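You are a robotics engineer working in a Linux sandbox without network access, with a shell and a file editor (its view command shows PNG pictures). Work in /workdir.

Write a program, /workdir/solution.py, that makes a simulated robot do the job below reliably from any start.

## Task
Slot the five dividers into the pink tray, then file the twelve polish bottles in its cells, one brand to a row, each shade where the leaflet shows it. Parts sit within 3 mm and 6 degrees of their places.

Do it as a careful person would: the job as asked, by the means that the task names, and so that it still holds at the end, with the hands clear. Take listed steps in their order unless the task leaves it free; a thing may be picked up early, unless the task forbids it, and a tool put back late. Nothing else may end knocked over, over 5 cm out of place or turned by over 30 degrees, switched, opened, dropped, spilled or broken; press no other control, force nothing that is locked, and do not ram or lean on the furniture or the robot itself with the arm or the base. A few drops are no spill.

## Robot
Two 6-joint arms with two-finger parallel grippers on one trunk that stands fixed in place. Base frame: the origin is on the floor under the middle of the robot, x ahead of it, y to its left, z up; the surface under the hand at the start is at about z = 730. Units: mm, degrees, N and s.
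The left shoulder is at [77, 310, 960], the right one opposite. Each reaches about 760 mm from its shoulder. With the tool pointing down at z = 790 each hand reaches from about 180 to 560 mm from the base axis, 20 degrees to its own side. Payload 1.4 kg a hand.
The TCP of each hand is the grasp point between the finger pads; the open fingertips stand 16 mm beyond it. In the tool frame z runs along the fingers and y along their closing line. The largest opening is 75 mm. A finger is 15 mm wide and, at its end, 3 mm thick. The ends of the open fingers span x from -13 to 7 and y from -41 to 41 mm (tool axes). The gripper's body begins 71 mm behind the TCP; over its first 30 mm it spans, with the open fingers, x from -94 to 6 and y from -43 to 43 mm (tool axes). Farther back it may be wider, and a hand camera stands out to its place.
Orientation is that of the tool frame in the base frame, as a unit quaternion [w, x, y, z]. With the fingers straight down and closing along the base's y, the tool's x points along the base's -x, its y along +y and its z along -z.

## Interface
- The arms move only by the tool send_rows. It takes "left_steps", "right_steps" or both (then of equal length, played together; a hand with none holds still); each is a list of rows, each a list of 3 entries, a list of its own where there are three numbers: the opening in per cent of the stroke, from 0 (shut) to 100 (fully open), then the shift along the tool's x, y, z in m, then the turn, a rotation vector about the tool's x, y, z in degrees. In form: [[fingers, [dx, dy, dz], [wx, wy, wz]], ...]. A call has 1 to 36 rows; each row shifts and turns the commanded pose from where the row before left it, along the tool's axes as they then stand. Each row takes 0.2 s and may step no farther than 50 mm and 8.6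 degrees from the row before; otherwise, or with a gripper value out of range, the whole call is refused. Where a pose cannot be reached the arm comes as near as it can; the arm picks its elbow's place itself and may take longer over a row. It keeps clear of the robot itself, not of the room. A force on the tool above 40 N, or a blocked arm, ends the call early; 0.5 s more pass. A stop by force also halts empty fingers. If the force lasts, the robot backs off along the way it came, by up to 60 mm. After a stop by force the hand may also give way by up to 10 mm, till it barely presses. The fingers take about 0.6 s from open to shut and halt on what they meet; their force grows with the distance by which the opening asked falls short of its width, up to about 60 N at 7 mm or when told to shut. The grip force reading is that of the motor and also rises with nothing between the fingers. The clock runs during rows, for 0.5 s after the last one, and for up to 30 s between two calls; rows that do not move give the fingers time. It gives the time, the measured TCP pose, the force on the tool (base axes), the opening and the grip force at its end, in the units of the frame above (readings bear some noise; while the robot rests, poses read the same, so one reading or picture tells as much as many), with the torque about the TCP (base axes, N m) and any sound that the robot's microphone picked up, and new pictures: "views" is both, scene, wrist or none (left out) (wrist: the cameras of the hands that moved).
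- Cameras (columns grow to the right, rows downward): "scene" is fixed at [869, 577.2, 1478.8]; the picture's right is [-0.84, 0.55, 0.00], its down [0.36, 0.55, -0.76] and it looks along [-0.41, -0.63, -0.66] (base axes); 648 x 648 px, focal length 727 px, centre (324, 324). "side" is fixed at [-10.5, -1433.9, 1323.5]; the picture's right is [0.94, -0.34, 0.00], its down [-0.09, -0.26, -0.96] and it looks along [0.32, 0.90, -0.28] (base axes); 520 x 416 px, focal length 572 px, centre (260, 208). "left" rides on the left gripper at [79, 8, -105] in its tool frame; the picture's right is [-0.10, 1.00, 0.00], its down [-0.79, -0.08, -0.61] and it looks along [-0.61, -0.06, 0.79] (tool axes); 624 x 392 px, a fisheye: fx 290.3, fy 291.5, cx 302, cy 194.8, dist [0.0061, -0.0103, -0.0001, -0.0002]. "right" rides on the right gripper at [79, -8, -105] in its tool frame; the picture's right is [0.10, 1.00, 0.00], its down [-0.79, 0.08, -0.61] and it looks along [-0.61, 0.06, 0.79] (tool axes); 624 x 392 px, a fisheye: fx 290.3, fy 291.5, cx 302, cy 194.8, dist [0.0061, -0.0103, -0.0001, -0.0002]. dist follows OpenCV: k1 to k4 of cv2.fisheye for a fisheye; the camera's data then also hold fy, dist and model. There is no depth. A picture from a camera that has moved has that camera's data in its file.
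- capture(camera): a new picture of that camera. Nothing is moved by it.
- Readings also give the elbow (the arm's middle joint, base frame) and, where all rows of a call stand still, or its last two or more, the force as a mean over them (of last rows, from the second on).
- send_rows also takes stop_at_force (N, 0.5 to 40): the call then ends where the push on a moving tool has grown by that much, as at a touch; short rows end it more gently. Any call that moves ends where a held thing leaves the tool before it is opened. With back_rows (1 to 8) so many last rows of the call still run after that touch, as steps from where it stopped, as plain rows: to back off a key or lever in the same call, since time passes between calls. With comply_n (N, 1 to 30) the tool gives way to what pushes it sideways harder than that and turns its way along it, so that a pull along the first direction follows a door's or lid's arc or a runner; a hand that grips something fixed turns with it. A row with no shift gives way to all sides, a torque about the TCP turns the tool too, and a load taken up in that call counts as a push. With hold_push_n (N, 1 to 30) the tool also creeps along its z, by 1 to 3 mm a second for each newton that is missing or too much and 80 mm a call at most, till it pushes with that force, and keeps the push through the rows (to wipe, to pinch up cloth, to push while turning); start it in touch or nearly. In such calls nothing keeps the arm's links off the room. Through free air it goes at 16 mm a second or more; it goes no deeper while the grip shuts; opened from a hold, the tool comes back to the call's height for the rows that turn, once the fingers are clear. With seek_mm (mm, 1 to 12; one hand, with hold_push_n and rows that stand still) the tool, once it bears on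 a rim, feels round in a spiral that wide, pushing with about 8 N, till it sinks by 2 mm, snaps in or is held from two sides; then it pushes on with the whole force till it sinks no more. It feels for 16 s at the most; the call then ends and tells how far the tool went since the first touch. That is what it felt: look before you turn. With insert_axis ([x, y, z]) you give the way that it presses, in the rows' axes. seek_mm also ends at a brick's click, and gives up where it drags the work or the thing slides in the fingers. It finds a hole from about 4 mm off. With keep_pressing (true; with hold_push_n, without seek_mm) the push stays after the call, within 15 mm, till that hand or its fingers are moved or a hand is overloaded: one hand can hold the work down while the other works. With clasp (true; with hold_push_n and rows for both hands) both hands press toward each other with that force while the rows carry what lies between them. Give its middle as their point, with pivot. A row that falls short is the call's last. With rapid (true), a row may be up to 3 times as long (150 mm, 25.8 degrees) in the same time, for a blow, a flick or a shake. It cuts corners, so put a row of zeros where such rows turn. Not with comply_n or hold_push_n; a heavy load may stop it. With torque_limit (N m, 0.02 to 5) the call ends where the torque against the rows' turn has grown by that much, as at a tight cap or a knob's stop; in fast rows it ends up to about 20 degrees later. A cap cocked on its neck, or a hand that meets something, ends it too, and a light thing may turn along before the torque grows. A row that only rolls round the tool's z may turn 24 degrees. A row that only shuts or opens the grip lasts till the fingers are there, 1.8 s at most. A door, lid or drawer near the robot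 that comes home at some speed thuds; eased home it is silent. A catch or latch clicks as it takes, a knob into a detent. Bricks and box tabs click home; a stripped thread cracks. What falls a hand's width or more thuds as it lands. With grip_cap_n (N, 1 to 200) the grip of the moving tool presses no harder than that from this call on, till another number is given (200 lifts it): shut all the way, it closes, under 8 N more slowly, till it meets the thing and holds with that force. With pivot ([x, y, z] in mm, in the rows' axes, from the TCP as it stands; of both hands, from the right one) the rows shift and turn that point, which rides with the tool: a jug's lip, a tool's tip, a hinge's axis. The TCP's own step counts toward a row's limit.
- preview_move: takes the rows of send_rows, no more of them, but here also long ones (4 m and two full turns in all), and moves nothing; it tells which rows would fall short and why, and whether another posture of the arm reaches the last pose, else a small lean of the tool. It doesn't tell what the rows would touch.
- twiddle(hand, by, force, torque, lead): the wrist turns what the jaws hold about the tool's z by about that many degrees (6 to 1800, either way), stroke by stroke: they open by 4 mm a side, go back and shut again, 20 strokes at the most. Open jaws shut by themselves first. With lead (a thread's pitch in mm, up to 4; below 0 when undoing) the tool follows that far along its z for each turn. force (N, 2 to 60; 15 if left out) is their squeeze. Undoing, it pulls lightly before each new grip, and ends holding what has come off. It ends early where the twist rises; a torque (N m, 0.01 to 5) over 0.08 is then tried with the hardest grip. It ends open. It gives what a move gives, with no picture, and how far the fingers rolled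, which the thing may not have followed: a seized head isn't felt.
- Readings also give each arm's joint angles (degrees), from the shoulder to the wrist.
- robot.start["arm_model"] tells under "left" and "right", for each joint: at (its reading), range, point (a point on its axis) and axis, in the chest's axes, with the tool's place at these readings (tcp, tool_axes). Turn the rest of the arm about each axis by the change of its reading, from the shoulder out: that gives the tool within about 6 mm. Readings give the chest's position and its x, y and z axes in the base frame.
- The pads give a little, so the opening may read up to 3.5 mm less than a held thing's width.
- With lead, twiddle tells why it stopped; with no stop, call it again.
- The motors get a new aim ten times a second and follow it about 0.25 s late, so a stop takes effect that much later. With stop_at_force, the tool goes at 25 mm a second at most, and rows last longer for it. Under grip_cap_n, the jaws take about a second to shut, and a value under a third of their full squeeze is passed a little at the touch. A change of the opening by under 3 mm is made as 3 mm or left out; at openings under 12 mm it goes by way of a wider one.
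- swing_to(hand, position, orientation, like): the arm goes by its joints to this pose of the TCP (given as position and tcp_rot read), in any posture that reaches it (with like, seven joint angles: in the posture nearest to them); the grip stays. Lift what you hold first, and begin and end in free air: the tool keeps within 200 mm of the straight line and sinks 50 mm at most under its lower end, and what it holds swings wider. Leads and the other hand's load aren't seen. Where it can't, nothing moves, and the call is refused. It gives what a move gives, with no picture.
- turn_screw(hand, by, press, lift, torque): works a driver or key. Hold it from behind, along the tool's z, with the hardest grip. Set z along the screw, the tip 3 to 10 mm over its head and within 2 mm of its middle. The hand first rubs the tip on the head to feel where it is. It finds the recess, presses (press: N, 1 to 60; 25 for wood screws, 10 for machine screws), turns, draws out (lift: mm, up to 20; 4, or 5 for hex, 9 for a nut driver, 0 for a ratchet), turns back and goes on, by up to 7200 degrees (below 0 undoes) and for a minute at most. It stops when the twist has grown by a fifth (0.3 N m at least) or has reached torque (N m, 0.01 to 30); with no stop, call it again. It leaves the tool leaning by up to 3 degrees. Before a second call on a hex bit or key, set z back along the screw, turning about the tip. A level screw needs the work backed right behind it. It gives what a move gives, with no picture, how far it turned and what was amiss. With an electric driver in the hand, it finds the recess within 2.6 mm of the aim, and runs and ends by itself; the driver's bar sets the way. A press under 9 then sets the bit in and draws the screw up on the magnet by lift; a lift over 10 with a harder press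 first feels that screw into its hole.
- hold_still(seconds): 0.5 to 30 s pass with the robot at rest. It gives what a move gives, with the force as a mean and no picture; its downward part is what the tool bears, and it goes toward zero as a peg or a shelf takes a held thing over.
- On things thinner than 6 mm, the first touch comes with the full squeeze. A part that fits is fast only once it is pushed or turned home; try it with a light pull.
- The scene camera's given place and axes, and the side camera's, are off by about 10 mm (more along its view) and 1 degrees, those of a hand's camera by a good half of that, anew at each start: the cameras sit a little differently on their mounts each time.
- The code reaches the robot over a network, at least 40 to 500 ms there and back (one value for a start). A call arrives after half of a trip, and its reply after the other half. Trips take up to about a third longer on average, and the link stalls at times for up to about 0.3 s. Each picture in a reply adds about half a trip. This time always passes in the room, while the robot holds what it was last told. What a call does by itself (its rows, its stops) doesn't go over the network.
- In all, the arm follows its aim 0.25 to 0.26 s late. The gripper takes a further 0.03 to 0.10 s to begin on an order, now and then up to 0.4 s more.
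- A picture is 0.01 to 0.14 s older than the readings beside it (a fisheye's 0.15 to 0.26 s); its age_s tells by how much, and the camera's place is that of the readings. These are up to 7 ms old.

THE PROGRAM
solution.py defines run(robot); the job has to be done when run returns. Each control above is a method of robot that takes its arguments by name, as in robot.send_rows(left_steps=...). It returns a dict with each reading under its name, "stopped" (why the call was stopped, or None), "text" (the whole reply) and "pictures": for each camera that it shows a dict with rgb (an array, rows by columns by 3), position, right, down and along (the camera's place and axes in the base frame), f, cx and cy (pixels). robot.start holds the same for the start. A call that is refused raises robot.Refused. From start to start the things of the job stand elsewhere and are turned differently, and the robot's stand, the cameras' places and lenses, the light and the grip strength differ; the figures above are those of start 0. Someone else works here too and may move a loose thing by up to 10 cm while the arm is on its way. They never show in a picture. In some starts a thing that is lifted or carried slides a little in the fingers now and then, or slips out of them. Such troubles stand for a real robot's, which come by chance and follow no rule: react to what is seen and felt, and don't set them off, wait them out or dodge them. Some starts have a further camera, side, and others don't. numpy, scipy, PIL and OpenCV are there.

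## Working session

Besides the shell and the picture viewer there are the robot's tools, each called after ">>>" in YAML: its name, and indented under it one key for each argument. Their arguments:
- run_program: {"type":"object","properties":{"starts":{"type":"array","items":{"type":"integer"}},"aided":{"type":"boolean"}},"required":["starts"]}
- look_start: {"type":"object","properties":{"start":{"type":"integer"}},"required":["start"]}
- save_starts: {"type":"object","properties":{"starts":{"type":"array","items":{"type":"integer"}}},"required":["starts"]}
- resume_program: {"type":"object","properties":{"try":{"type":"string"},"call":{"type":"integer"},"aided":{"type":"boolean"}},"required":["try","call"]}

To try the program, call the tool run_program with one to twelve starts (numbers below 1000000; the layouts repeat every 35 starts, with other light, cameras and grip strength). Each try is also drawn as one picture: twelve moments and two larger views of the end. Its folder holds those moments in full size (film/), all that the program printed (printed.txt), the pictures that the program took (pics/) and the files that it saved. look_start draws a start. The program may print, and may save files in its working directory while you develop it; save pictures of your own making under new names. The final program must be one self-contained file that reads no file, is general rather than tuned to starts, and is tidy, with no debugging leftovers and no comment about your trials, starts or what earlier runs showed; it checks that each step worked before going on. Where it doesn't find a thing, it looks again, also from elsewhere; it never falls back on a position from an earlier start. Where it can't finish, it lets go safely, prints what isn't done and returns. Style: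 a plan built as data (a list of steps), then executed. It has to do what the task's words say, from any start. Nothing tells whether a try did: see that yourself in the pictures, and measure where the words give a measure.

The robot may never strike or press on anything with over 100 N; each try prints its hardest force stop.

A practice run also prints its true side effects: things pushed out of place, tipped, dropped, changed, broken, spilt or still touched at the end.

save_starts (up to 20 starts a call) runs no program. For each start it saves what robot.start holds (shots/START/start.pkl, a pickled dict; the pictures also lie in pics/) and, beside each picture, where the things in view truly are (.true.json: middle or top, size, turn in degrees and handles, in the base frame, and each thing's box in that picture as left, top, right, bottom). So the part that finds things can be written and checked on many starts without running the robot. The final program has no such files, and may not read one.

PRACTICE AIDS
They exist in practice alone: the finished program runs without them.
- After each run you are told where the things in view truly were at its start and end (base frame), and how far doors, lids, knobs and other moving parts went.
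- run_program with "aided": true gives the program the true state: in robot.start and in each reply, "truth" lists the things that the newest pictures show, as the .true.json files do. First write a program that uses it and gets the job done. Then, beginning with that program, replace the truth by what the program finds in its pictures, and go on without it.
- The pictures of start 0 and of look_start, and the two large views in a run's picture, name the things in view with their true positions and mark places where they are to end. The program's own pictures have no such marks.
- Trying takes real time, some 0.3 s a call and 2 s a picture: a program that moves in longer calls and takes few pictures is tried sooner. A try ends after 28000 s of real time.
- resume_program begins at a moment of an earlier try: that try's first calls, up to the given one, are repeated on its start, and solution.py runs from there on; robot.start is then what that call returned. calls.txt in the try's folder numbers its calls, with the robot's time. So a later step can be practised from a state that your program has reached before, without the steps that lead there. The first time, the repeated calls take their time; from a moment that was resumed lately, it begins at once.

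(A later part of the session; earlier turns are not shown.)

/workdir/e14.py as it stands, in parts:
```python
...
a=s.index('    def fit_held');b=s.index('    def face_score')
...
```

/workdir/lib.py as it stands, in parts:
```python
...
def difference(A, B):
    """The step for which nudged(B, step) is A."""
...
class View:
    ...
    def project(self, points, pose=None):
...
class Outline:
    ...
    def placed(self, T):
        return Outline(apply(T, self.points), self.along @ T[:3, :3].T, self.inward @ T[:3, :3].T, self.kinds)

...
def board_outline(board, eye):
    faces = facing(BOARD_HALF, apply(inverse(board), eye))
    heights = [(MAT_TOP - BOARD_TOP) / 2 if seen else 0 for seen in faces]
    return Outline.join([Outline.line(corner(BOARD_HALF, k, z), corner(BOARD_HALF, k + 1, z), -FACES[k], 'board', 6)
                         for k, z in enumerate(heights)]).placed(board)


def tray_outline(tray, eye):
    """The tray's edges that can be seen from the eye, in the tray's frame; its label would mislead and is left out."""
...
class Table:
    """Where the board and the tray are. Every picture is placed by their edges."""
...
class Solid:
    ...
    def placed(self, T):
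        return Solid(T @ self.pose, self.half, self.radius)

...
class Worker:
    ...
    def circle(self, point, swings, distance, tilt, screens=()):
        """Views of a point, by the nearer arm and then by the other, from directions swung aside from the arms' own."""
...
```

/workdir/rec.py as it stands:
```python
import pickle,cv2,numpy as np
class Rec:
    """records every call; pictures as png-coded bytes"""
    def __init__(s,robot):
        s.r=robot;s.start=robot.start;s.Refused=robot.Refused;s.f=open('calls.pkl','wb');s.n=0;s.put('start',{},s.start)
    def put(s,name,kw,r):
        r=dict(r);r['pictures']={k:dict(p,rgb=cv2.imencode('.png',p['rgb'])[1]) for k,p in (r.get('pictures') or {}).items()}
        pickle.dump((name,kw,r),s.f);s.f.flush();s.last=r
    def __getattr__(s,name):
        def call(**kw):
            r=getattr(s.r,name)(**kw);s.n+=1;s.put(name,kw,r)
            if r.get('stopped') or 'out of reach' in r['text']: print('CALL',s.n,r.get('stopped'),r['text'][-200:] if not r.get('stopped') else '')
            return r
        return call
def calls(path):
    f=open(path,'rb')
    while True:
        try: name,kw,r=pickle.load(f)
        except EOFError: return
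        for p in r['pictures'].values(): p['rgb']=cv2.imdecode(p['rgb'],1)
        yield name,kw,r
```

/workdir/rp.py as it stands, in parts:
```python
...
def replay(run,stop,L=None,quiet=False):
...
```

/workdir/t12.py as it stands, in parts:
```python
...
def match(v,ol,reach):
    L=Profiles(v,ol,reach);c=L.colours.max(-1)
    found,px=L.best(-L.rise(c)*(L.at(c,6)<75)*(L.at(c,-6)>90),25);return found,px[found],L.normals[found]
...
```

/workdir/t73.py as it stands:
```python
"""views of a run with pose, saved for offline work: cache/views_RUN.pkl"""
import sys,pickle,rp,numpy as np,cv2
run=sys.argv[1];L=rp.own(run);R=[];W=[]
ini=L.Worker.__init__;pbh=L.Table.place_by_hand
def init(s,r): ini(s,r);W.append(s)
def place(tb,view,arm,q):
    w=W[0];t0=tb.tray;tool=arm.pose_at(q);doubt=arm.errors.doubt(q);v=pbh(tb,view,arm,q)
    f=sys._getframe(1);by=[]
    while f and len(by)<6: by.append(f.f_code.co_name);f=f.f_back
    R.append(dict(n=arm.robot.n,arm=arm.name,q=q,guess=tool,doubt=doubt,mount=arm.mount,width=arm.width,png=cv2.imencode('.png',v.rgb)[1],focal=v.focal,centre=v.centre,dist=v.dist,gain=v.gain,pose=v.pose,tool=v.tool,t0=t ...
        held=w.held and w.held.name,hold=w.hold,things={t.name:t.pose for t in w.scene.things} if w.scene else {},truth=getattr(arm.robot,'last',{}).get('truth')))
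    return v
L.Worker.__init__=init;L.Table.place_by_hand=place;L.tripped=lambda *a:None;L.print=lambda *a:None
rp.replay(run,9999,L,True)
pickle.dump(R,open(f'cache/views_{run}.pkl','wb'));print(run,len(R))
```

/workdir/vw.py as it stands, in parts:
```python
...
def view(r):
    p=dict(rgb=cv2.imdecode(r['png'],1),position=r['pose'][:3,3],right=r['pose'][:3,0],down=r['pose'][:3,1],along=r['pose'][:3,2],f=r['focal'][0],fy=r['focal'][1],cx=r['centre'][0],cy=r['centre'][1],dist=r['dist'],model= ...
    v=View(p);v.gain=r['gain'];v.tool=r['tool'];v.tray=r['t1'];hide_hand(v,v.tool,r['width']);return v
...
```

>>> run_program:
  starts: [368,381,352,353,354,355]
  aided: true

```text
start 368: the program ran to its end; ended at 94 s after 28 calls; force stops 0; side effects: none; picture: runs/030_start368/film.png
truly, at the start (base frame, mm): long divider middle [320.0, 220.0, 749.0], turned -90.0 degrees; long divider middle [357.0, 220.0, 749.0], turned -90.0 degrees; short divider middle [307.0, 50.0, 749.0], turned -90.0 degrees; short divider middle [340.0, 50.0, 749.0], turned -90.0 degrees; short divider middle [373.0, 50.0, 749.0], turned -90.0 degrees; polish bottle middle [490.0, -30.0, 776.0], turned -90.0 degrees; polish bottle middle [311.0, 365.0, 776.0], turned -16.0 degrees; polish bottle middle [567.0, -135.0, 776.0], turned 68.0 degrees; polish bottle middle [490.0, 375.0, 776.0], turned -76.0 degrees; polish bottle middle [404.0, 225.0, 778.0], turned 43.0 degrees; polish bottle middle [335.0, -124.0, 778.0], turned 121.0 degrees; polish bottle middle [546.0, 389.0, 778.0], turned -126.0 degrees; polish bottle middle [536.0, -205.0, 772.0], turned -54.0 degrees; polish bottle middle [569.0, -74.0, 772.0], turned 135.0 degrees; polish bottle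 middle [380.0, 396.0, 772.0], turned -178.0 degrees; polish bottle middle [655.0, -61.0, 766.0], turned 150.0 degrees
truly, at the end (base frame, mm): long divider middle [320.0, 220.0, 749.0], turned -90.0 degrees; long divider middle [357.0, 220.0, 749.0], turned -90.0 degrees; short divider middle [307.0, 50.0, 749.0], turned -90.0 degrees; short divider middle [340.0, 50.0, 749.0], turned -90.0 degrees; short divider middle [373.0, 50.0, 749.0], turned -90.0 degrees; polish bottle middle [490.0, -30.0, 776.0], turned -90.0 degrees; polish bottle middle [311.0, 365.0, 776.0], turned -16.0 degrees; polish bottle middle [567.0, -135.0, 776.0], turned 68.0 degrees; polish bottle middle [490.0, 375.0, 776.0], turned -76.0 degrees; polish bottle middle [404.0, 225.0, 778.0], turned 43.0 degrees; polish bottle middle [335.0, -124.0, 778.0], turned 121.0 degrees; polish bottle middle [546.0, 389.0, 778.0], turned -126.0 degrees; polish bottle middle [536.0, -205.0, 772.0], turned -54.0 degrees; polish bottle middle [569.0, -74.0, 772.0], turned 135.0 degrees; polish bottle middle [380.0, 396.0, 772.0], turned -178.0 degrees; polish bottle middle [655.0, -61.0, 766.0], turned 150.0 degrees
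Not in place: long divider 1, long divider 2, short divider 1, short divider 2, short divider 3, blue, pink, grey, red, green, purple, white, orange, black, brown, teal, yellow

start 381: the program ran to its end; ended at 1372 s after 574 calls; force stops 0; side effects: none; picture: runs/030_start381/film.png
truly, at the start (base frame, mm): long divider middle [370.0, 120.0, 749.0], turned -90.0 degrees; long divider middle [407.0, 120.0, 749.0], turned -90.0 degrees; short divider middle [357.0, -50.0, 749.0], turned -90.0 degrees; short divider middle [390.0, -50.0, 749.0], turned -90.0 degrees; short divider middle [423.0, -50.0, 749.0], turned -90.0 degrees; polish bottle middle [540.0, -130.0, 776.0], turned -90.0 degrees; polish bottle middle [384.0, 315.0, 776.0], turned -152.0 degrees; polish bottle middle [614.0, -126.0, 776.0], turned -95.0 degrees; polish bottle middle [540.0, 275.0, 776.0], turned -76.0 degrees; polish bottle middle [490.0, 170.0, 778.0], turned 111.0 degrees; polish bottle middle [439.0, -245.0, 778.0], turned -124.0 degrees; polish bottle middle [610.0, 275.0, 778.0], turned -104.0 degrees; polish bottle middle [411.0, -142.0, 778.0], turned -124.0 degrees; polish bottle middle [713.0, -176.0, 766.0], turned -154.0 degrees; polish bottle middle [470.0, 275.0, 772.0], turned -83.0 degrees; polish bottle middle [592.0, -226.0, 772.0], turned 71.0 degrees
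truly, at the end (base frame, mm): long divider middle [531.0, 36.0, 753.0], turned -90.0 degrees; long divider middle [490.0, 36.0, 753.0], turned -90.0 degrees; short divider middle [510.0, 76.0, 753.0], turned 0.0 degrees; short divider middle [510.0, 36.0, 753.0], turned 0.0 degrees; short divider middle [510.0, -5.0, 753.0], turned 180.0 degrees; polish bottle middle [551.0, 97.0, 780.0], turned -94.0 degrees; polish bottle middle [550.0, 56.0, 780.0], turned -89.0 degrees; polish bottle middle [551.0, 17.0, 780.0], turned 90.0 degrees; polish bottle middle [551.0, -27.0, 780.0], turned -91.0 degrees; polish bottle middle [510.0, 97.0, 782.0], turned 138.0 degrees; polish bottle middle [510.0, 57.0, 782.0], turned -50.0 degrees; polish bottle middle [511.0, 15.0, 782.0], turned -164.0 degrees; polish bottle middle [511.0, -24.0, 782.0], turned -64.0 degrees; polish bottle middle [469.0, 98.0, 776.0], turned -179.0 degrees; polish bottle middle [468.0, 56.0, 776.0], turned -91.0 degrees; polish bottle middle [468.0, 15.0, 776.0], turned 91.0 degrees
Trouble: the yellow would not go in
Trouble: the pink would not go in
Trouble: the pink would not go in
All dividers and bottles are in their places.

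start 352: the program ran to its end; ended at 1223 s after 513 calls; force stops 0; side effects: none; picture: runs/030_start352/film.png
truly, at the start (base frame, mm): long divider middle [220.0, 220.0, 749.0], turned -90.0 degrees; long divider middle [257.0, 220.0, 749.0], turned -90.0 degrees; short divider middle [207.0, 50.0, 749.0], turned -90.0 degrees; short divider middle [240.0, 50.0, 749.0], turned -90.0 degrees; short divider middle [273.0, 50.0, 749.0], turned -90.0 degrees; polish bottle middle [445.0, -12.0, 776.0], turned 51.0 degrees; polish bottle middle [577.0, 307.0, 746.0], turned -110.0 degrees; polish bottle middle [425.0, -92.0, 776.0], turned -11.0 degrees; polish bottle middle [491.0, 364.0, 776.0], turned 137.0 degrees; polish bottle middle [299.0, 217.0, 778.0], turned -130.0 degrees; polish bottle middle [248.0, -184.0, 772.0], turned 98.0 degrees; polish bottle middle [301.0, 354.0, 778.0], turned -80.0 degrees; polish bottle middle [261.0, -71.0, 778.0], turned 6.0 degrees; polish bottle middle [576.0, -105.0, 743.0], turned -124.0 degrees; polish bottle middle [299.0, 414.0, 772.0], turned -140.0 degrees; polish bottle middle [564.0, -63.0, 743.0], turned -108.0 degrees
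truly, at the end (base frame, mm): long divider middle [420.0, 135.0, 753.0], turned -90.0 degrees; long divider middle [380.0, 135.0, 753.0], turned -90.0 degrees; short divider middle [400.0, 176.0, 753.0], turned 0.0 degrees; short divider middle [400.0, 135.0, 753.0], turned 0.0 degrees; short divider middle [400.0, 94.0, 753.0], turned 0.0 degrees; polish bottle middle [441.0, 196.0, 780.0], turned 90.0 degrees; polish bottle middle [440.0, 154.0, 780.0], turned -90.0 degrees; polish bottle middle [440.0, 114.0, 780.0], turned -92.0 degrees; polish bottle middle [439.0, 73.0, 780.0], turned 90.0 degrees; polish bottle middle [399.0, 196.0, 782.0], turned 170.0 degrees; polish bottle middle [400.0, 157.0, 782.0], turned 83.0 degrees; polish bottle middle [400.0, 116.0, 782.0], turned 175.0 degrees; polish bottle middle [400.0, 74.0, 782.0], turned 66.0 degrees; polish bottle middle [358.0, 197.0, 776.0], turned -90.0 degrees; polish bottle middle [359.0, 156.0, 776.0], turned -180.0 degrees; polish bottle middle [358.0, 115.0, 776.0], turned -91.0 degrees
CALL 29 None ]
right_elbow: [117.0, -357.2, 1217.0]
left joints allow a turn about the tool's z of: [30.0, -200.0]
chest position: [-0.1, 0.0, 960.1]
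chest axes: [[1.0, 0.0, 0.0], [0.0, 1.0, 0.0], [0.0, 0.0, 1.0]]
Trouble: the left arm stopped short: out of reach
Trouble: the yellow is not where it was
All dividers and bottles are in their places.

start 353: the program ran to its end; ended at 1043 s after 404 calls; force stops 0; side effects: none; picture: runs/030_start353/film.png
truly, at the start (base frame, mm): long divider middle [220.0, 70.0, 749.0], turned -90.0 degrees; long divider middle [257.0, 70.0, 749.0], turned -90.0 degrees; short divider middle [207.0, -100.0, 749.0], turned -90.0 degrees; short divider middle [240.0, -100.0, 749.0], turned -90.0 degrees; short divider middle [273.0, -100.0, 749.0], turned -90.0 degrees; polish bottle middle [388.0, -259.0, 776.0], turned -3.0 degrees; polish bottle middle [570.0, -62.0, 745.0], turned -95.0 degrees; polish bottle middle [446.0, -223.0, 776.0], turned -149.0 degrees; polish bottle middle [390.0, 225.0, 776.0], turned -76.0 degrees; polish bottle middle [309.0, 60.0, 778.0], turned 111.0 degrees; polish bottle middle [283.0, -362.0, 772.0], turned 21.0 degrees; polish bottle middle [483.0, 179.0, 778.0], turned -55.0 degrees; polish bottle middle [214.0, -206.0, 778.0], turned 26.0 degrees; polish bottle middle [559.0, -271.0, 766.0], turned -170.0 degrees; polish bottle middle [299.0, 216.0, 772.0], turned -166.0 degrees; polish bottle middle [520.0, -179.0, 766.0], turned -176.0 degrees
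truly, at the end (base frame, mm): long divider middle [423.0, -18.0, 753.0], turned -90.0 degrees; long divider middle [382.0, -18.0, 753.0], turned -90.0 degrees; short divider middle [402.0, -59.0, 753.0], turned -179.0 degrees; short divider middle [403.0, 23.0, 753.0], turned 0.0 degrees; short divider middle [403.0, -18.0, 753.0], turned 0.0 degrees; polish bottle middle [442.0, 43.0, 780.0], turned 92.0 degrees; polish bottle middle [445.0, 2.0, 780.0], turned 89.0 degrees; polish bottle middle [445.0, -38.0, 780.0], turned -90.0 degrees; polish bottle middle [444.0, -80.0, 780.0], turned -91.0 degrees; polish bottle middle [404.0, 42.0, 782.0], turned 66.0 degrees; polish bottle middle [403.0, 2.0, 782.0], turned 35.0 degrees; polish bottle middle [404.0, -38.0, 782.0], turned -25.0 degrees; polish bottle middle [403.0, -80.0, 782.0], turned 41.0 degrees; polish bottle middle [363.0, 43.0, 776.0], turned 180.0 degrees; polish bottle middle [360.0, 2.0, 776.0], turned -179.0 degrees; polish bottle middle [362.0, -39.0, 776.0], turned -180.0 degrees
CALL 28 None dy; short by 5.0 mm and 0.0 degrees)
right joints allow a turn about the tool's z of: [140.0, -90.0]
chest position: [-0.0, -0.1, 959.9]
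chest axes: [[1.0, 0.0, 0.0], [0.0, 1.0, 0.0], [0.0, 0.0, 1.0]]
Trouble: the right arm stopped short: out of reach
All dividers and bottles are in their places.

start 354: the program ran to its end; ended at 1349 s after 531 calls; force stops 0; side effects: none; picture: runs/030_start354/film.png
truly, at the start (base frame, mm): long divider middle [270.0, 20.0, 749.0], turned -90.0 degrees; long divider middle [307.0, 20.0, 749.0], turned -90.0 degrees; short divider middle [257.0, -150.0, 749.0], turned -90.0 degrees; short divider middle [290.0, -150.0, 749.0], turned -90.0 degrees; short divider middle [323.0, -150.0, 749.0], turned -90.0 degrees; polish bottle middle [440.0, -230.0, 776.0], turned -90.0 degrees; polish bottle middle [516.0, 86.0, 776.0], turned 31.0 degrees; polish bottle middle [441.0, -318.0, 776.0], turned -104.0 degrees; polish bottle middle [510.0, 153.0, 776.0], turned -39.0 degrees; polish bottle middle [370.0, 100.0, 778.0], turned -104.0 degrees; polish bottle middle [302.0, -351.0, 778.0], turned -53.0 degrees; polish bottle middle [533.0, 216.0, 778.0], turned 22.0 degrees; polish bottle middle [491.0, -411.0, 742.0], turned -180.0 degrees; polish bottle middle [615.0, -322.0, 743.0], turned -155.0 degrees; polish bottle middle [391.0, 157.0, 772.0], turned 72.0 degrees; polish bottle middle [536.0, -239.0, 772.0], turned -38.0 degrees
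truly, at the end (base frame, mm): long divider middle [475.0, -68.0, 753.0], turned -89.0 degrees; long divider middle [435.0, -68.0, 753.0], turned -89.0 degrees; short divider middle [456.0, -109.0, 753.0], turned -179.0 degrees; short divider middle [455.0, -69.0, 753.0], turned -179.0 degrees; short divider middle [454.0, -27.0, 753.0], turned -179.0 degrees; polish bottle middle [494.0, -8.0, 780.0], turned -88.0 degrees; polish bottle middle [496.0, -49.0, 780.0], turned 90.0 degrees; polish bottle middle [495.0, -89.0, 780.0], turned -90.0 degrees; polish bottle middle [497.0, -130.0, 780.0], turned -89.0 degrees; polish bottle middle [454.0, -6.0, 782.0], turned -163.0 degrees; polish bottle middle [453.0, -47.0, 782.0], turned -123.0 degrees; polish bottle middle [455.0, -90.0, 782.0], turned -52.0 degrees; polish bottle middle [456.0, -130.0, 782.0], turned 175.0 degrees; polish bottle middle [413.0, -7.0, 776.0], turned -178.0 degrees; polish bottle middle [412.0, -48.0, 776.0], turned 178.0 degrees; polish bottle middle [415.0, -90.0, 776.0], turned -88.0 degrees
Trouble: the long divider 1 would not go in
All dividers and bottles are in their places.

start 355: the program ran to its end; ended at 1276 s after 499 calls; force stops 0; side effects: file pink is still touched; picture: runs/030_start355/film.png
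truly, at the start (base frame, mm): long divider middle [320.0, 20.0, 749.0], turned -90.0 degrees; long divider middle [357.0, 20.0, 749.0], turned -90.0 degrees; short divider middle [307.0, -150.0, 749.0], turned -90.0 degrees; short divider middle [340.0, -150.0, 749.0], turned -90.0 degrees; short divider middle [373.0, -150.0, 749.0], turned -90.0 degrees; polish bottle middle [515.0, -254.0, 776.0], turned -155.0 degrees; polish bottle middle [666.0, 58.0, 745.0], turned -134.0 degrees; polish bottle middle [658.0, -203.0, 745.0], turned 106.0 degrees; polish bottle middle [476.0, 186.0, 776.0], turned -58.0 degrees; polish bottle middle [387.0, 61.0, 778.0], turned 90.0 degrees; polish bottle middle [374.0, -299.0, 778.0], turned -88.0 degrees; polish bottle middle [530.0, 194.0, 778.0], turned 88.0 degrees; polish bottle middle [580.0, -412.0, 772.0], turned 13.0 degrees; polish bottle middle [643.0, -284.0, 766.0], turned -51.0 degrees; polish bottle middle [385.0, 166.0, 772.0], turned -87.0 degrees; polish bottle middle [501.0, -313.0, 772.0], turned -8.0 degrees
truly, at the end (base frame, mm): long divider middle [525.0, -66.0, 753.0], turned -89.0 degrees; long divider middle [485.0, -67.0, 753.0], turned -89.0 degrees; short divider middle [505.0, -67.0, 753.0], turned -179.0 degrees; short divider middle [505.0, -108.0, 753.0], turned -179.0 degrees; short divider middle [505.0, -25.0, 753.0], turned -179.0 degrees; polish bottle middle [546.0, -5.0, 780.0], turned -90.0 degrees; polish bottle middle [545.0, -47.0, 780.0], turned -90.0 degrees; polish bottle middle [549.0, -84.0, 830.0], turned 90.0 degrees; polish bottle middle [476.0, 186.0, 776.0], turned -58.0 degrees; polish bottle middle [387.0, 61.0, 778.0], turned 90.0 degrees; polish bottle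 middle [374.0, -299.0, 778.0], turned -88.0 degrees; polish bottle middle [530.0, 194.0, 778.0], turned 88.0 degrees; polish bottle middle [580.0, -412.0, 772.0], turned 13.0 degrees; polish bottle middle [643.0, -284.0, 766.0], turned -51.0 degrees; polish bottle middle [385.0, 166.0, 772.0], turned -87.0 degrees; polish bottle middle [501.0, -313.0, 772.0], turned -8.0 degrees
CALL 172 stopped in row 7 (right hand): the held thing left the tool; the commanded pose is now the measured one 
Trouble: the right arm stopped short: stopped in row 7 (right hand): the held thing left the tool; the commanded pose is now the measured one
Trouble: the grey slipped out of the fingers
Trouble: the grey is not where it was
Trouble: the grey is not where it was
Trouble: the grey is not where it was
Trouble: the grey is not where it was
Trouble: the grey is not where it was
Trouble: the pink would not go in
debug stop
```

```bash
cd /workdir; export OMP_NUM_THREADS=1 OPENBLAS_NUM_THREADS=1; (for s in 355 381 354; do echo 030_start$s; done | xargs -P2 -n1 python3 t73.py > /tmp/t73.log 2>&1 &) ; python3 ev.py 030; tail -30 runs/030_start368/log.txt | cut -c1-200
```

```text
030_start352 5d 11b yaw 0: 0.5/0 1.8/0 1.1/-2 2.1/0 1.1 1.5 1.5 0.5 1.1/0 0.5/0 1.1/-1
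030_start353 5d 11b yaw 0: 1.6/2 1.6/-1 1.4/-0 0.7/-1 2.2 0.7 1.4 0.6 1.6/-0 1.6/1 0.5/-0
030_start354 5d 11b yaw 1: 2.2/1 2.0/-1 1.7/-1 1.0/0 0.7 1.8 1.4 0.3 0.4/1 1.7/-3 0.9/1
030_start355 5d 12b yaw 1: 1.2/-1 1.7/-1 3.6/-1T7 4.3/-1T7 OUT OUT OUT OUT OUT OUT OUT OUT
030_start368 5d 11b yaw -39: OUT OUT OUT OUT OUT OUT OUT OUT OUT OUT OUT
030_start381 5d 11b yaw 0: 0.4/-4 1.2/1 1.7/0 1.3/-1 0.4 0.7 0.9 1.9 0.7/1 1.2/-1 1.2/1
27 found long divider 1 (array([304.6, 232.9, 749. ]), array([-0., -0.,  1.]))
27 found long divider 2 (array([341.5, 233. , 749. ]), array([-0., -0.,  1.]))
27 found short divider 1 (array([291.6,  62.8, 749. ]), array([0., 0., 1.]))
27 found short divider 2 (array([324.4,  62.8, 749. ]), array([0., 0., 1.]))
27 found short divider 3 (array([357.5,  62.5, 749. ]), array([0., 0., 1.]))
27 found blue (array([475.9, 388.2, 776. ]), array([-0.,  0.,  1.]))
27 found pink (array([ 550.3, -123. ,  776. ]), array([-0., -0.,  1.]))
27 found grey (array([295.3, 378.2, 776. ]), array([ 0., -0.,  1.]))
27 found red (array([475.2, -17.7, 776. ]), array([-0., -0.,  1.]))
27 found green (array([ 521.5, -192.6,  772. ]), array([-0.,  0.,  1.]))
27 found purple (array([530.9, 402.4, 778. ]), array([-0.,  0.,  1.]))
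27 found white (array([ 319.2, -111.3,  778. ]), array([-0.,  0.,  1.]))
27 found orange (array([388.4, 238.4, 778. ]), array([-0.,  0.,  1.]))
27 found black (array([650.5, 200.7, 743. ]), array([ 0.8, -0.6, -0. ]))
27 found brown (array([639.9, -47.8, 766. ]), array([-0., -0.,  1.]))
27 found teal (array([364.6, 409.3, 772. ]), array([-0., -0.,  1.]))
27 found yellow (array([553.2, -60.8, 772. ]), array([ 0., -0.,  1.]))
27 FAILED is_seated long divider 1 [565.7   4.4]
```

```bash
cd /workdir && export OMP_NUM_THREADS=1 OPENBLAS_NUM_THREADS=1; cat > t118.py <<'E'
"""tray estimate through the first views of a run"""
import sys,rp,numpy as np,cv2
run=sys.argv[1];L=rp.own(run);pl=L.Table.place;ims=[]
def place(tb,view,guess,doubt,tray=None):
    t0=tb.tray if tray is None else tray;pl(tb,view,guess,doubt,tray)
    d=lambda T:L.difference(T,tb.board)[[0,1,5]]
    print(getattr(tb.robot,'n',0),'searched' if tray is not None else '        ',d(t0),'->',d(tb.tray),view.has_tray,{k:(int(m.found),int(m.expected)) for k,m in view.match.items()},L.difference(view.pose,guess))
    if str(getattr(tb.robot,'n',0)) in sys.argv[3:]:
        im=view.rgb.copy()
        for u in view.project(np.vstack([L.tray_outline(tb.tray,view.eye).placed(tb.tray).points,L.board_outline(tb.board,view.eye).points])): cv2.circle(im,tuple(u.round().astype(int).tolist()),1,(0,0,255),-1)
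        ims.append(im)
L.Table.place=place;L.tripped=lambda *a:None
rp.replay(run,int(sys.argv[2]),L,True)
if ims: cv2.imwrite('v/a.png',np.vstack(ims)[...,::-1])
E
python3 t118.py 030_start368 28 2>&1 | cut -c1-220
```

```text
2 searched [56.  8.  0.] -> [60.4 -0.5 -0.1] True {'board': (266, 298), 'tray': (204, 210), 'ridge': (0, 0)} [  0.3 -11.3  17.9  -0.4   0.1  -0.5]
14          [60.4 -0.5 -0.1] -> [60.2 -0.5 -0. ] True {'board': (83, 84), 'tray': (90, 138), 'ridge': (0, 0)} [-5.6 -1.9 -4.8 -3.3 -1.4 -1.9]
14          [60.2 -0.5 -0. ] -> [60.3  0.4 -0. ] True {'board': (211, 249), 'tray': (84, 138), 'ridge': (0, 0)} [-0.5  1.   1.7 -0.2 -0.3 -0. ]
14          [60.3  0.4 -0. ] -> [59.7  1.9 -0.3] True {'board': (92, 95), 'tray': (83, 83), 'ridge': (0, 0)} [ 2.3  0.  -3.4 -0.3 -0.   0.1]
14          [59.7  1.9 -0.3] -> [59.3 -0.4 -0.2] True {'board': (97, 102), 'tray': (95, 97), 'ridge': (0, 0)} [-1.2  3.1 -0.4 -0.2  0.1 -0.2]
14          [59.3 -0.4 -0.2] -> [59.6  0.8 -0.1] True {'board': (144, 159), 'tray': (140, 164), 'ridge': (0, 0)} [-1.   1.8  0.5  0.4  0.1  0.1]
14          [59.6  0.8 -0.1] -> [59.9  0.2 -0.3] True {'board': (98, 107), 'tray': (68, 71), 'ridge': (0, 0)} [-0.2  0.4 -1.4  0.1  0.  -0.1]
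27          [59.9  0.2 -0.3] -> [59.8  0.2  0.2] True {'board': (64, 94), 'tray': (141, 142), 'ridge': (0, 0)} [22.4  3.1 -3.  -0.5  1.7  3.5]
27          [59.8  0.2  0.2] -> [59.7 -0.  -0.1] True {'board': (203, 247), 'tray': (136, 136), 'ridge': (0, 0)} [-1.5  1.2  0.4  0.3 -0.3 -0.3]
27          [59.7 -0.  -0.1] -> [60.3 -0.9  0.2] True {'board': (92, 100), 'tray': (97, 99), 'ridge': (0, 0)} [ 2.6  0.6  1.3  0.6 -0.3  0.1]
27          [60.3 -0.9  0.2] -> [60.3 -0.9  0.2] False {'board': (66, 79), 'tray': (10, 12), 'ridge': (0, 0)} [-0.3 -2.1  0.1 -0.   0.1  0.1]
27 searched [347.7 -90.2  30. ] -> [389.  -68.4   5.9] True {'board': (67, 81), 'tray': (106, 181), 'ridge': (0, 0)} [-11.6  -2.6  -0.5   0.1  -1.5   0.3]
27          [389.  -68.4   5.9] -> [397.9 -72.7   4.3] True {'board': (121, 170), 'tray': (92, 126), 'ridge': (0, 0)} [10.5 -0.4  2.1 -0.2  2.2 -0.1]
27          [397.9 -72.7   4.3] -> [397.9 -72.7   4.3] False {'board': (59, 74), 'tray': (45, 181), 'ridge': (0, 0)} [-3.   1.3  5.2  0.1  0.2  0.3]
27 searched [335.2 -94.1  27. ] -> [397.9 -72.7   4.3] False {'board': (58, 72), 'tray': (16, 181), 'ridge': (0, 0)} [ 3.4 -2.5 -2.1 -0.3  0.4 -0.1]
Not in place: long divider 1, long divider 2, short divider 1, short divider 2, short divider 3, blue, pink, grey, red, green, purple, white, orange, black, brown, teal, yellow
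```

```bash
cd /workdir && export OMP_NUM_THREADS=1 OPENBLAS_NUM_THREADS=1; ./lg 030_start355 160 500 | grep -v ' look ' | cut -c1-170 | head -120; grep 'found' runs/030_start355/log.txt | tail -n +18 | cut -c1-150
```

```text
165 recognise grey [1.1 0.3 0 0 0 -1.8] 0.49 334
165 MOVE grey right 2.8 grip [-6.9 0 73.8] [0.8 0 -0.6] to [434 109 736] [0 0 1]
169 recognise grey [-0.7 1.1 0 0 0 0] 0.44 111
170 take grey miss [-0.1 1.3 -1.3 -0.2 -0.4 -0.4] q [-28.7 44.6 123 34.6 52.7 57.7]
171 width 17.5/18.0
172 MISHAP the right arm stopped short: stopped in row 7 (right hand): the held thing left the tool; the commanded pose is now the measured one
175 MISHAP the grey slipped out of the fingers
201 recognise red [0.6 0.8 0 0 0 0] 0.77 421
201 recognise pink [-0.5 -0.7 0 0 0 1.4] 0.69 389
201 recognise blue [0.3 0 0 0 0 0] 0.67 330
201 recognise orange [0.3 -0.4 0 0 0 0] 0.82 323
201 recognise white [0.3 0.1 0 0 0 0] 0.49 189
201 recognise purple [0.1 0 0 0 0 0] 0.85 344
201 recognise green [0.4 -0.3 0 0 0 0] 0.82 259
201 recognise yellow [-0.1 -0.4 0 0 0 0] 0.74 337
201 recognise teal [0.6 0.1 0 0 0 0] 0.78 150
201 recognise brown [0.4 0.3 0 0 0 0] 0.74 189
201 recognise black [0.4 0.2 0 0 0 0] 0.76 151
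208 recognise grey [-23.5 8.4 0 0 0 36.3] 0.25 331
208 MISHAP the grey is not where it was
233 recognise red [0.1 -0.1 0 0 0 0] 0.77 415
233 recognise pink [0.2 -1.2 0 0 0 2] 0.69 406
233 recognise blue [0.2 -0.2 0 0 0 0] 0.70 270
233 recognise orange [0 0 0 0 0 0] 0.85 321
233 recognise white [-0.1 0.1 0 0 0 0] 0.51 189
233 recognise purple [0.5 -0.2 0 0 0 0] 0.82 253
233 recognise green [-0.1 0.1 0 0 0 0] 0.81 260
233 recognise yellow [-0.3 0 0 0 0 0] 0.72 350
233 recognise teal [0.1 0 0 0 0 0] 0.77 149
233 recognise brown [0.1 0 0 0 0 0] 0.70 191
233 recognise black [-0.1 0.1 0 0 0 0] 0.77 152
240 recognise grey [0 -1.1 0 0 0 -0.6] 0.17 321
240 MISHAP the grey is not where it was
265 recognise red [0 0 0 0 0 0] 0.77 415
265 recognise pink [0 0.3 0 0 0 -0.3] 0.68 405
265 recognise blue [0 0 0 0 0 0] 0.69 270
265 recognise orange [0 0 0 0 0 0] 0.83 321
265 recognise white [-0.1 -0.1 0 0 0 0] 0.53 189
265 recognise purple [0 0 0 0 0 0] 0.84 253
265 recognise green [0 0 0 0 0 0] 0.82 261
265 recognise yellow [0.3 0 0 0 0 0] 0.68 345
265 recognise teal [0 -0.2 0 0 0 0] 0.71 150
265 recognise brown [0 -0.1 0 0 0 0] 0.70 188
265 recognise black [0.1 0 0 0 0 0] 0.73 151
273 recognise grey [31.6 -24.7 0 0 0 98.2] 0.13 269
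273 MISHAP the grey is not where it was
298 recognise red [-0.1 -0.3 0 0 0 0] 0.75 422
298 recognise pink [0.1 -0.2 0 0 0 0.5] 0.69 406
298 recognise blue [0 0 0 0 0 0] 0.68 270
298 recognise orange [0 0 0 0 0 0] 0.80 319
298 recognise white [0 -0.1 0 0 0 0] 0.51 189
298 recognise purple [0.1 0 0 0 0 0] 0.84 264
298 recognise green [0 -0.1 0 0 0 0] 0.81 263
298 recognise yellow [-0.1 0 0 0 0 0] 0.69 350
298 recognise teal [-0.1 0 0 0 0 0] 0.74 150
298 recognise brown [-0.1 0.1 0 0 0 0] 0.71 187
298 recognise black [0 0 0 0 0 0] 0.72 151
305 recognise grey [-15.5 39.2 0 0 0 131.8] 0.17 330
305 MISHAP the grey is not where it was
330 recognise red [0.2 0.3 0 0 0 0] 0.75 415
330 recognise pink [-0.1 0.1 0 0 0 -0.1] 0.68 407
330 recognise blue [0 0 0 0 0 0] 0.70 270
330 recognise orange [0 0.1 0 0 0 0] 0.83 321
330 recognise white [0.1 0.2 0 0 0 0] 0.52 189
330 recognise purple [0 0 0 0 0 0] 0.84 257
330 recognise green [0 0.1 0 0 0 0] 0.82 261
330 recognise yellow [0.1 0 0 0 0 0] 0.67 349
330 recognise teal [-0.1 0 0 0 0 0] 0.73 150
330 recognise brown [0 0 0 0 0 0] 0.67 161
330 recognise black [0 -0.1 0 0 0 0] 0.81 151
337 recognise grey [-1.4 -1.2 0 0 0 3.5] 0.18 333
337 MISHAP the grey is not where it was
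362 recognise red [-0.2 -0.1 0 0 0 0] 0.75 413
362 recognise pink [-0.1 0.1 0 0 0 -0.2] 0.68 405
362 recognise blue [0 0 0 0 0 0] 0.71 270
362 recognise orange [0.1 0 0 0 0 0] 0.83 321
362 recognise white [0.1 -0.1 0 0 0 0] 0.52 189
362 recognise purple [-0.1 0 0 0 0 0] 0.86 255
362 recognise green [0 -0.1 0 0 0 0] 0.80 262
362 recognise yellow [0 -0.1 0 0 0 0] 0.71 346
362 recognise teal [0.1 -0.1 0 0 0 0] 0.71 149
362 recognise brown [-0.1 -0.1 0 0 0 0] 0.69 191
362 recognise black [0 0.1 0 0 0 0] 0.78 152
369 recognise grey [3.8 -0.5 0 0 0 -8.7] 0.46 328
369 MOVE grey right 3.1 grip [-7.8 0 72.5] [0.9 0 -0.5] to [408 -221 736] [0 0 1]
371 recognise grey [0.3 2.1 0 0 0 0] 0.51 104
372 take grey miss [0.2 0.3 0 0 0.2 0.1] q [-10.3 23.8 135.3 27.3 57.7 -99]
373 width 17.7/18.0
376 held [0.2 -0.2 0.3 0 0.1 0] 0.40 48 w 17.7
376 over [-1.1 4.2 -0.8 -0.7 3.7 -0.8]
378 held [0 0 0 0 0 0] 0.00 0 w 17.7
378 down 1 [0.1 -0.4 0.6 0.1 -0.2 0.6] felt [-1.7 0 0.3]
381 recognise grey [0.3 0.8 -1.1 0.1 -0.4 0] 0.65 90
381 DONE is_standing grey [223.4 60.5]
389 recognise pink [-0.2 -0.5 0 0 0 1] 0.42 298
395 recognise red [0.9 -0.4 0 0 0 0] 0.55 335
395 faces red -64.0 weight 10.5 3
395 MOVE red right 0.6 grip [-0.6 -1.6 72.7] [0.1 0.3 -0.9] to [304 49 736] [0 0 1]
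398 recognise red [-0.5 0.3 0 0 0 0] 0.62 107
399 take red miss [-0.1 0.6 -0.5 -0.2 0 0] q [5 40.6 89.4 30.5 87.9 1.2]
400 width 17.5/18.0
403 held [0.3 -0.2 -0.1 0.1 0.2 0] 0.63 84 w 17.5
403 over [1.3 0.1 0 1.2 0 0]
405 held [0 0 0 0 0 0] 0.00 0 w 17.5
405 down 1 [-1.4 -0.3 0.2 -1.3 -0.3 0.2] felt [-0.9 -1.2 -0.2]
408 recognise red [-0.3 -1.1 -0.7 -0.1 -0.2 0] 0.68 107
408 MOVE pink right 15.0 grip [-9.9 0 58.1] [0.7 0 0.7] to [304 -291 751.5] [0 1 0]
410 recognise pink [-0.8 -0.6 0 0 0 0] 0.34 81
411 take pink miss [0.6 0.3 -0.2 0 0.4 0] q [7.3 66.5 61.7 8.9 81.9 -4.5]
412 width 17.5/18.0
415 held [1.8 0.2 0.2 0 -0.1 0] 0.52 55 w 17.5
415 over [1.5 1.6 -0.4 1.5 1.5 -0.4]
417 held [0 0 0 0 0 0] 0.00 0 w 17.5
417 down 1 [-0.2 1.9 -0.3 -0.2 1.8 -0.3] felt [-0.8 1.4 -0.1]
420 recognise pink [0.3 4.5 -0.7 -1.1 -0.3 0] 0.28 79
427 recognise pink [1.6 -1.7 0 0 0 1.4] 0.57 325
427 MOVE pink left 2.5 grip [-5.9 0 74.8] [0.7 0 -0.8] to [356 19 736] [0 0 1]
431 recognise pink [-0.4 -1.4 0 0 0 0] 0.50 91
432 take pink miss [-1 -0.4 0.4 0.2 0 0] q [60 56.9 83.9 -8.3 67.2 -19.7]
433 width 17.5/18.0
201 found grey (array([ 671.4, -458.4,  744.8]), array([-0.6, -0.8, -0. ]))
233 found grey (array([ 677.1, -458.4,  744.8]), array([-0.2, -1. , -0. ]))
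265 found grey (array([ 674.8, -170.9,  744.8]), array([ 1. , -0.2, -0. ]))
298 found grey (array([ 669.1, -445.6,  744.8]), array([-0.6,  0.8, -0. ]))
330 found grey (array([ 673.4, -467.8,  744.8]), array([-0.3, -1. , -0. ]))
362 found grey (array([ 307.4, -255.5,  750.8]), array([ 0.1, -1. , -0. ]))
```

```bash
cd /workdir && wc -l src/*.py && cat src/f_table.py && cat x_dbg.py
```

```text
   180 src/a_geometry.py
   160 src/b_view.py
   115 src/c_board.py
    82 src/d_hand.py
   166 src/e_arm.py
   134 src/f_table.py
    49 src/g_solids.py
   111 src/h_things.py
   110 src/i_divider.py
   255 src/j_bottle.py
    76 src/k_leaflet.py
   111 src/l_search.py
   147 src/m_space.py
   181 src/n_scene.py
   422 src/o_worker.py
  2299 total
# ------------------------------------------------------ looking at the table

TABLE_MIDDLE = shift([450, 0, BOARD_TOP])
WOOD_COLOUR, MAT_COLOUR = np.array([200.0, 174, 132]), np.array([100.0, 132, 128])


def find_rectangle(view, votes, around, span, half):
    """Pose of the rectangle, near a pose and at its height, whose pixels have more votes than its surroundings."""
    cell, band = 4.0, 20.0
    steps = np.arange(-span, span + 1, cell)
    points = grid(steps, steps, [0])
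    sizes = [tuple(2 * np.round((half[::-1] + margin) / cell).astype(int) + 1) for margin in (0, band)]
    inner, outer = (np.prod(size) for size in sizes)
    votes = np.float32(votes * view.clear)
    best = (-np.inf, around)
    for yaw in np.arange(-30, 31, 3):
        plane = around @ turn(2, yaw)
        flat = view.lookup(votes, view.project(apply(plane, points))).reshape(len(steps), -1)
        within, widened = (cv2.boxFilter(flat, -1, size, normalize=False, borderType=cv2.BORDER_CONSTANT) for size in sizes)
        score = (within / inner - (widened - within) / (outer - inner)).ravel()
        if score.max() > best[0]:
            best = (score.max(), plane @ shift(points[score.argmax()]))
    return best[1]


def box_distance(points, pose, half):
    """Signed distance from a box, or in the plane from a rectangle where half has two entries."""
    over = np.abs((points - pose[:3, 3]) @ pose[:3, :len(half)]) - half
    return np.linalg.norm(np.maximum(over, 0), axis=-1) + np.minimum(over.max(-1), 0)


class Table:
    """Where the board and the tray are. Every picture is placed by their edges."""
    TRAY_DOUBT = loose(3, 3, 1.5)

    def __init__(self, robot):
        self.robot = robot
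        self.board = self.tray = None
        self.ridges = []

    def capture(self, camera):
        return View(self.robot.capture(camera=camera)['pictures'][camera])

    def footing(self, points):
        """Height of what lies under points: the tray's floor, the board or the mat."""
        return (np.where(box_distance(points, self.board, BOARD_HALF) < 0, BOARD_TOP, MAT_TOP)
                + TRAY_FLOOR * self.in_tray(points))

    def in_tray(self, points):
        return box_distance(points, self.tray, TRAY_HALF) < 0

    def locate(self, view):
        """Search a picture for the board and the tray; tells whether the board was found."""
        red = tints(view.rgb)[0]
        self.board = find_rectangle(view, np.clip(red - np.median(red), -0.25, 0.15), TABLE_MIDDLE, 600, BOARD_HALF)
        self.tray = self.board
        self.balance(view, [])
        self.board = self.find_board(view)
        self.tray = self.find_tray(view)
        self.place(view, view.pose, np.diag([20.0, 20, 10, 2, 2, 2]) ** 2, self.tray)
        return view.match['board'].share > 0.6

    def find_board(self, view):
        colours = view.rgb * view.gain
        return find_rectangle(view, 1.0 * is_wood(colours) - is_mat(colours), self.board, 440, BOARD_HALF)

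    def find_tray(self, view):
        rise = shift(TRAY_HEIGHT / 2 * Z)
        return find_rectangle(view, is_pink(view.rgb * view.gain), self.board @ rise, 320, TRAY_HALF + 3) @ inverse(rise)

    def balance(self, view, earlier):
        """Set a picture's gains so that board and mat have their usual colours, keeping near its camera's earlier gains."""
        points = apply(self.board, grid(np.arange(-190, 191, 10), np.arange(-320, 321, 10), [0]))
        outside = box_distance(points, self.board, BOARD_HALF)
        pixels = view.project(points)
        usable = view.shows(pixels) & (box_distance(points, self.tray, TRAY_HALF) > 30)
        colours = view.lookup(view.rgb, pixels)
        red = tints(colours)[0]
        wood = usable & (outside < -10)
        if wood.sum() >= 20:
            mat = usable & (outside > 10) & (red < np.median(red[wood]) - 0.25)
            gains, weights = [], []
            for part, usual in ((wood, WOOD_COLOUR), (mat, MAT_COLOUR)):
                if part.sum() >= 20:
                    middle = np.median(colours[part], 0)
                    gains.append(np.log(usual / (middle + 1)))
                    weights.append(min(part.sum(), 200) * np.where(middle < 240, 1, 0.1))
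            earlier.append(np.average(gains, 0, weights))
        if earlier:
            usual = np.median(earlier[:16], 0)
            view.gain = np.float32(np.exp(usual + np.clip(np.mean(earlier[-1] - usual), -0.08, 0.08)))

    def place(self, view, guess, doubt, tray=None):
        """Set a view's pose, starting from a guess, and the tray's where the view shows it well."""
        tray, tray_doubt = (self.tray, self.TRAY_DOUBT) if tray is None else (tray, self.TRAY_DOUBT / 9)
        spread = np.sqrt(np.diag(doubt))
        widest = np.clip(4 * spread[:3].max() + 15 * spread[3:].max(), 16, 40)
        view.pose = guess
        x, gained, view.match = fit_view(view, self.board, tray, self.ridges, block_diag(np.linalg.inv(doubt), tray_doubt),
                                         np.r_[np.geomspace(widest, 2, 7), 2])
        view.pose = nudged(guess, x[:6])
        shared = gained[:6, 6:]
        view.information = gained[:6, :6] - shared @ np.linalg.solve(gained[6:, 6:] + tray_doubt, shared.T)
        view.has_tray = any(view.match[kind].found > 40 and view.match[kind].share > 0.45 for kind in ('tray', 'ridge'))
        if view.has_tray:
            self.tray = slid(tray, x[6:])
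        view.tray = self.tray

    def place_by_hand(self, view, arm, q):
        """Place a picture that an arm took at these joint angles, and teach the arm where its hand was."""
        tool = arm.pose_at(q)
        guess = view.pose = tool @ arm.mount
        hide_hand(view, tool, arm.width)
        self.balance(view, arm.gains)
        to_eye = lever(view.eye - tool[:3, 3])
        doubt = to_eye @ (4 * arm.errors.doubt(q) + np.diag([1, 1, 1, 0.2, 0.2, 0.2]) ** 2) @ to_eye.T
        if not arm.errors.records:
            guess = self.board @ inverse(self.find_board(view)) @ guess
            doubt = np.diag([20.0, 20, 15, 3, 3, 3]) ** 2
        self.place(view, guess, doubt)
        self.balance(view, arm.gains)
        if not view.has_tray and view.match['board'].share > 0.4:
            self.place(view, guess, doubt, self.find_tray(view))
        view.tool = view.pose @ inverse(arm.mount)
        view.placed = view.match['board'].share > (0.2 if view.has_tray else 0.45)
        if view.placed:
            noise = np.linalg.inv(to_eye.T @ view.information @ to_eye + 1e-4 * np.eye(6))
            arm.errors.learn(q, difference(view.tool, forward(arm.side, q)), 2 * noise + np.diag([0.25] * 3 + [0.05] * 3) ** 2)
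        return view

    def look(self, arm):
        view = self.place_by_hand(self.capture(arm.name), arm, arm.link)
        arm.trim = view.tool @ inverse(arm.pose_at(arm.link))
        return view
import sys;sys.path.insert(0,'/workdir')
import pickle as _p,time as _t
from rec import Rec
np.set_printoptions(precision=1,suppress=True,linewidth=220)
_R=[]
def debug(robot):
    _R[:]=[Rec(robot),open('log.txt','w')];return _R[0]
def log(*a):
    if _R: print(_R[0].n,*a,file=_R[1],flush=True)
def finish(w):
    _p.dump(dict(board=w.table.board,tray=w.table.tray,things={t.name:(t.pose,t.place) for t in w.scene.things}),open('end.pkl','wb'))
LIMIT=[8,1000]
_M=[]
def tripped(w,m):
    log('MISHAP',m);_M.append(m)
    if len(_M)>=LIMIT[0] or w.robot.n>LIMIT[1]:
        finish(w);raise _Stop()
class _Stop(BaseException): pass
_run=run
def run(robot):
    try: _run(robot)
    except _Stop: print('debug stop')
```

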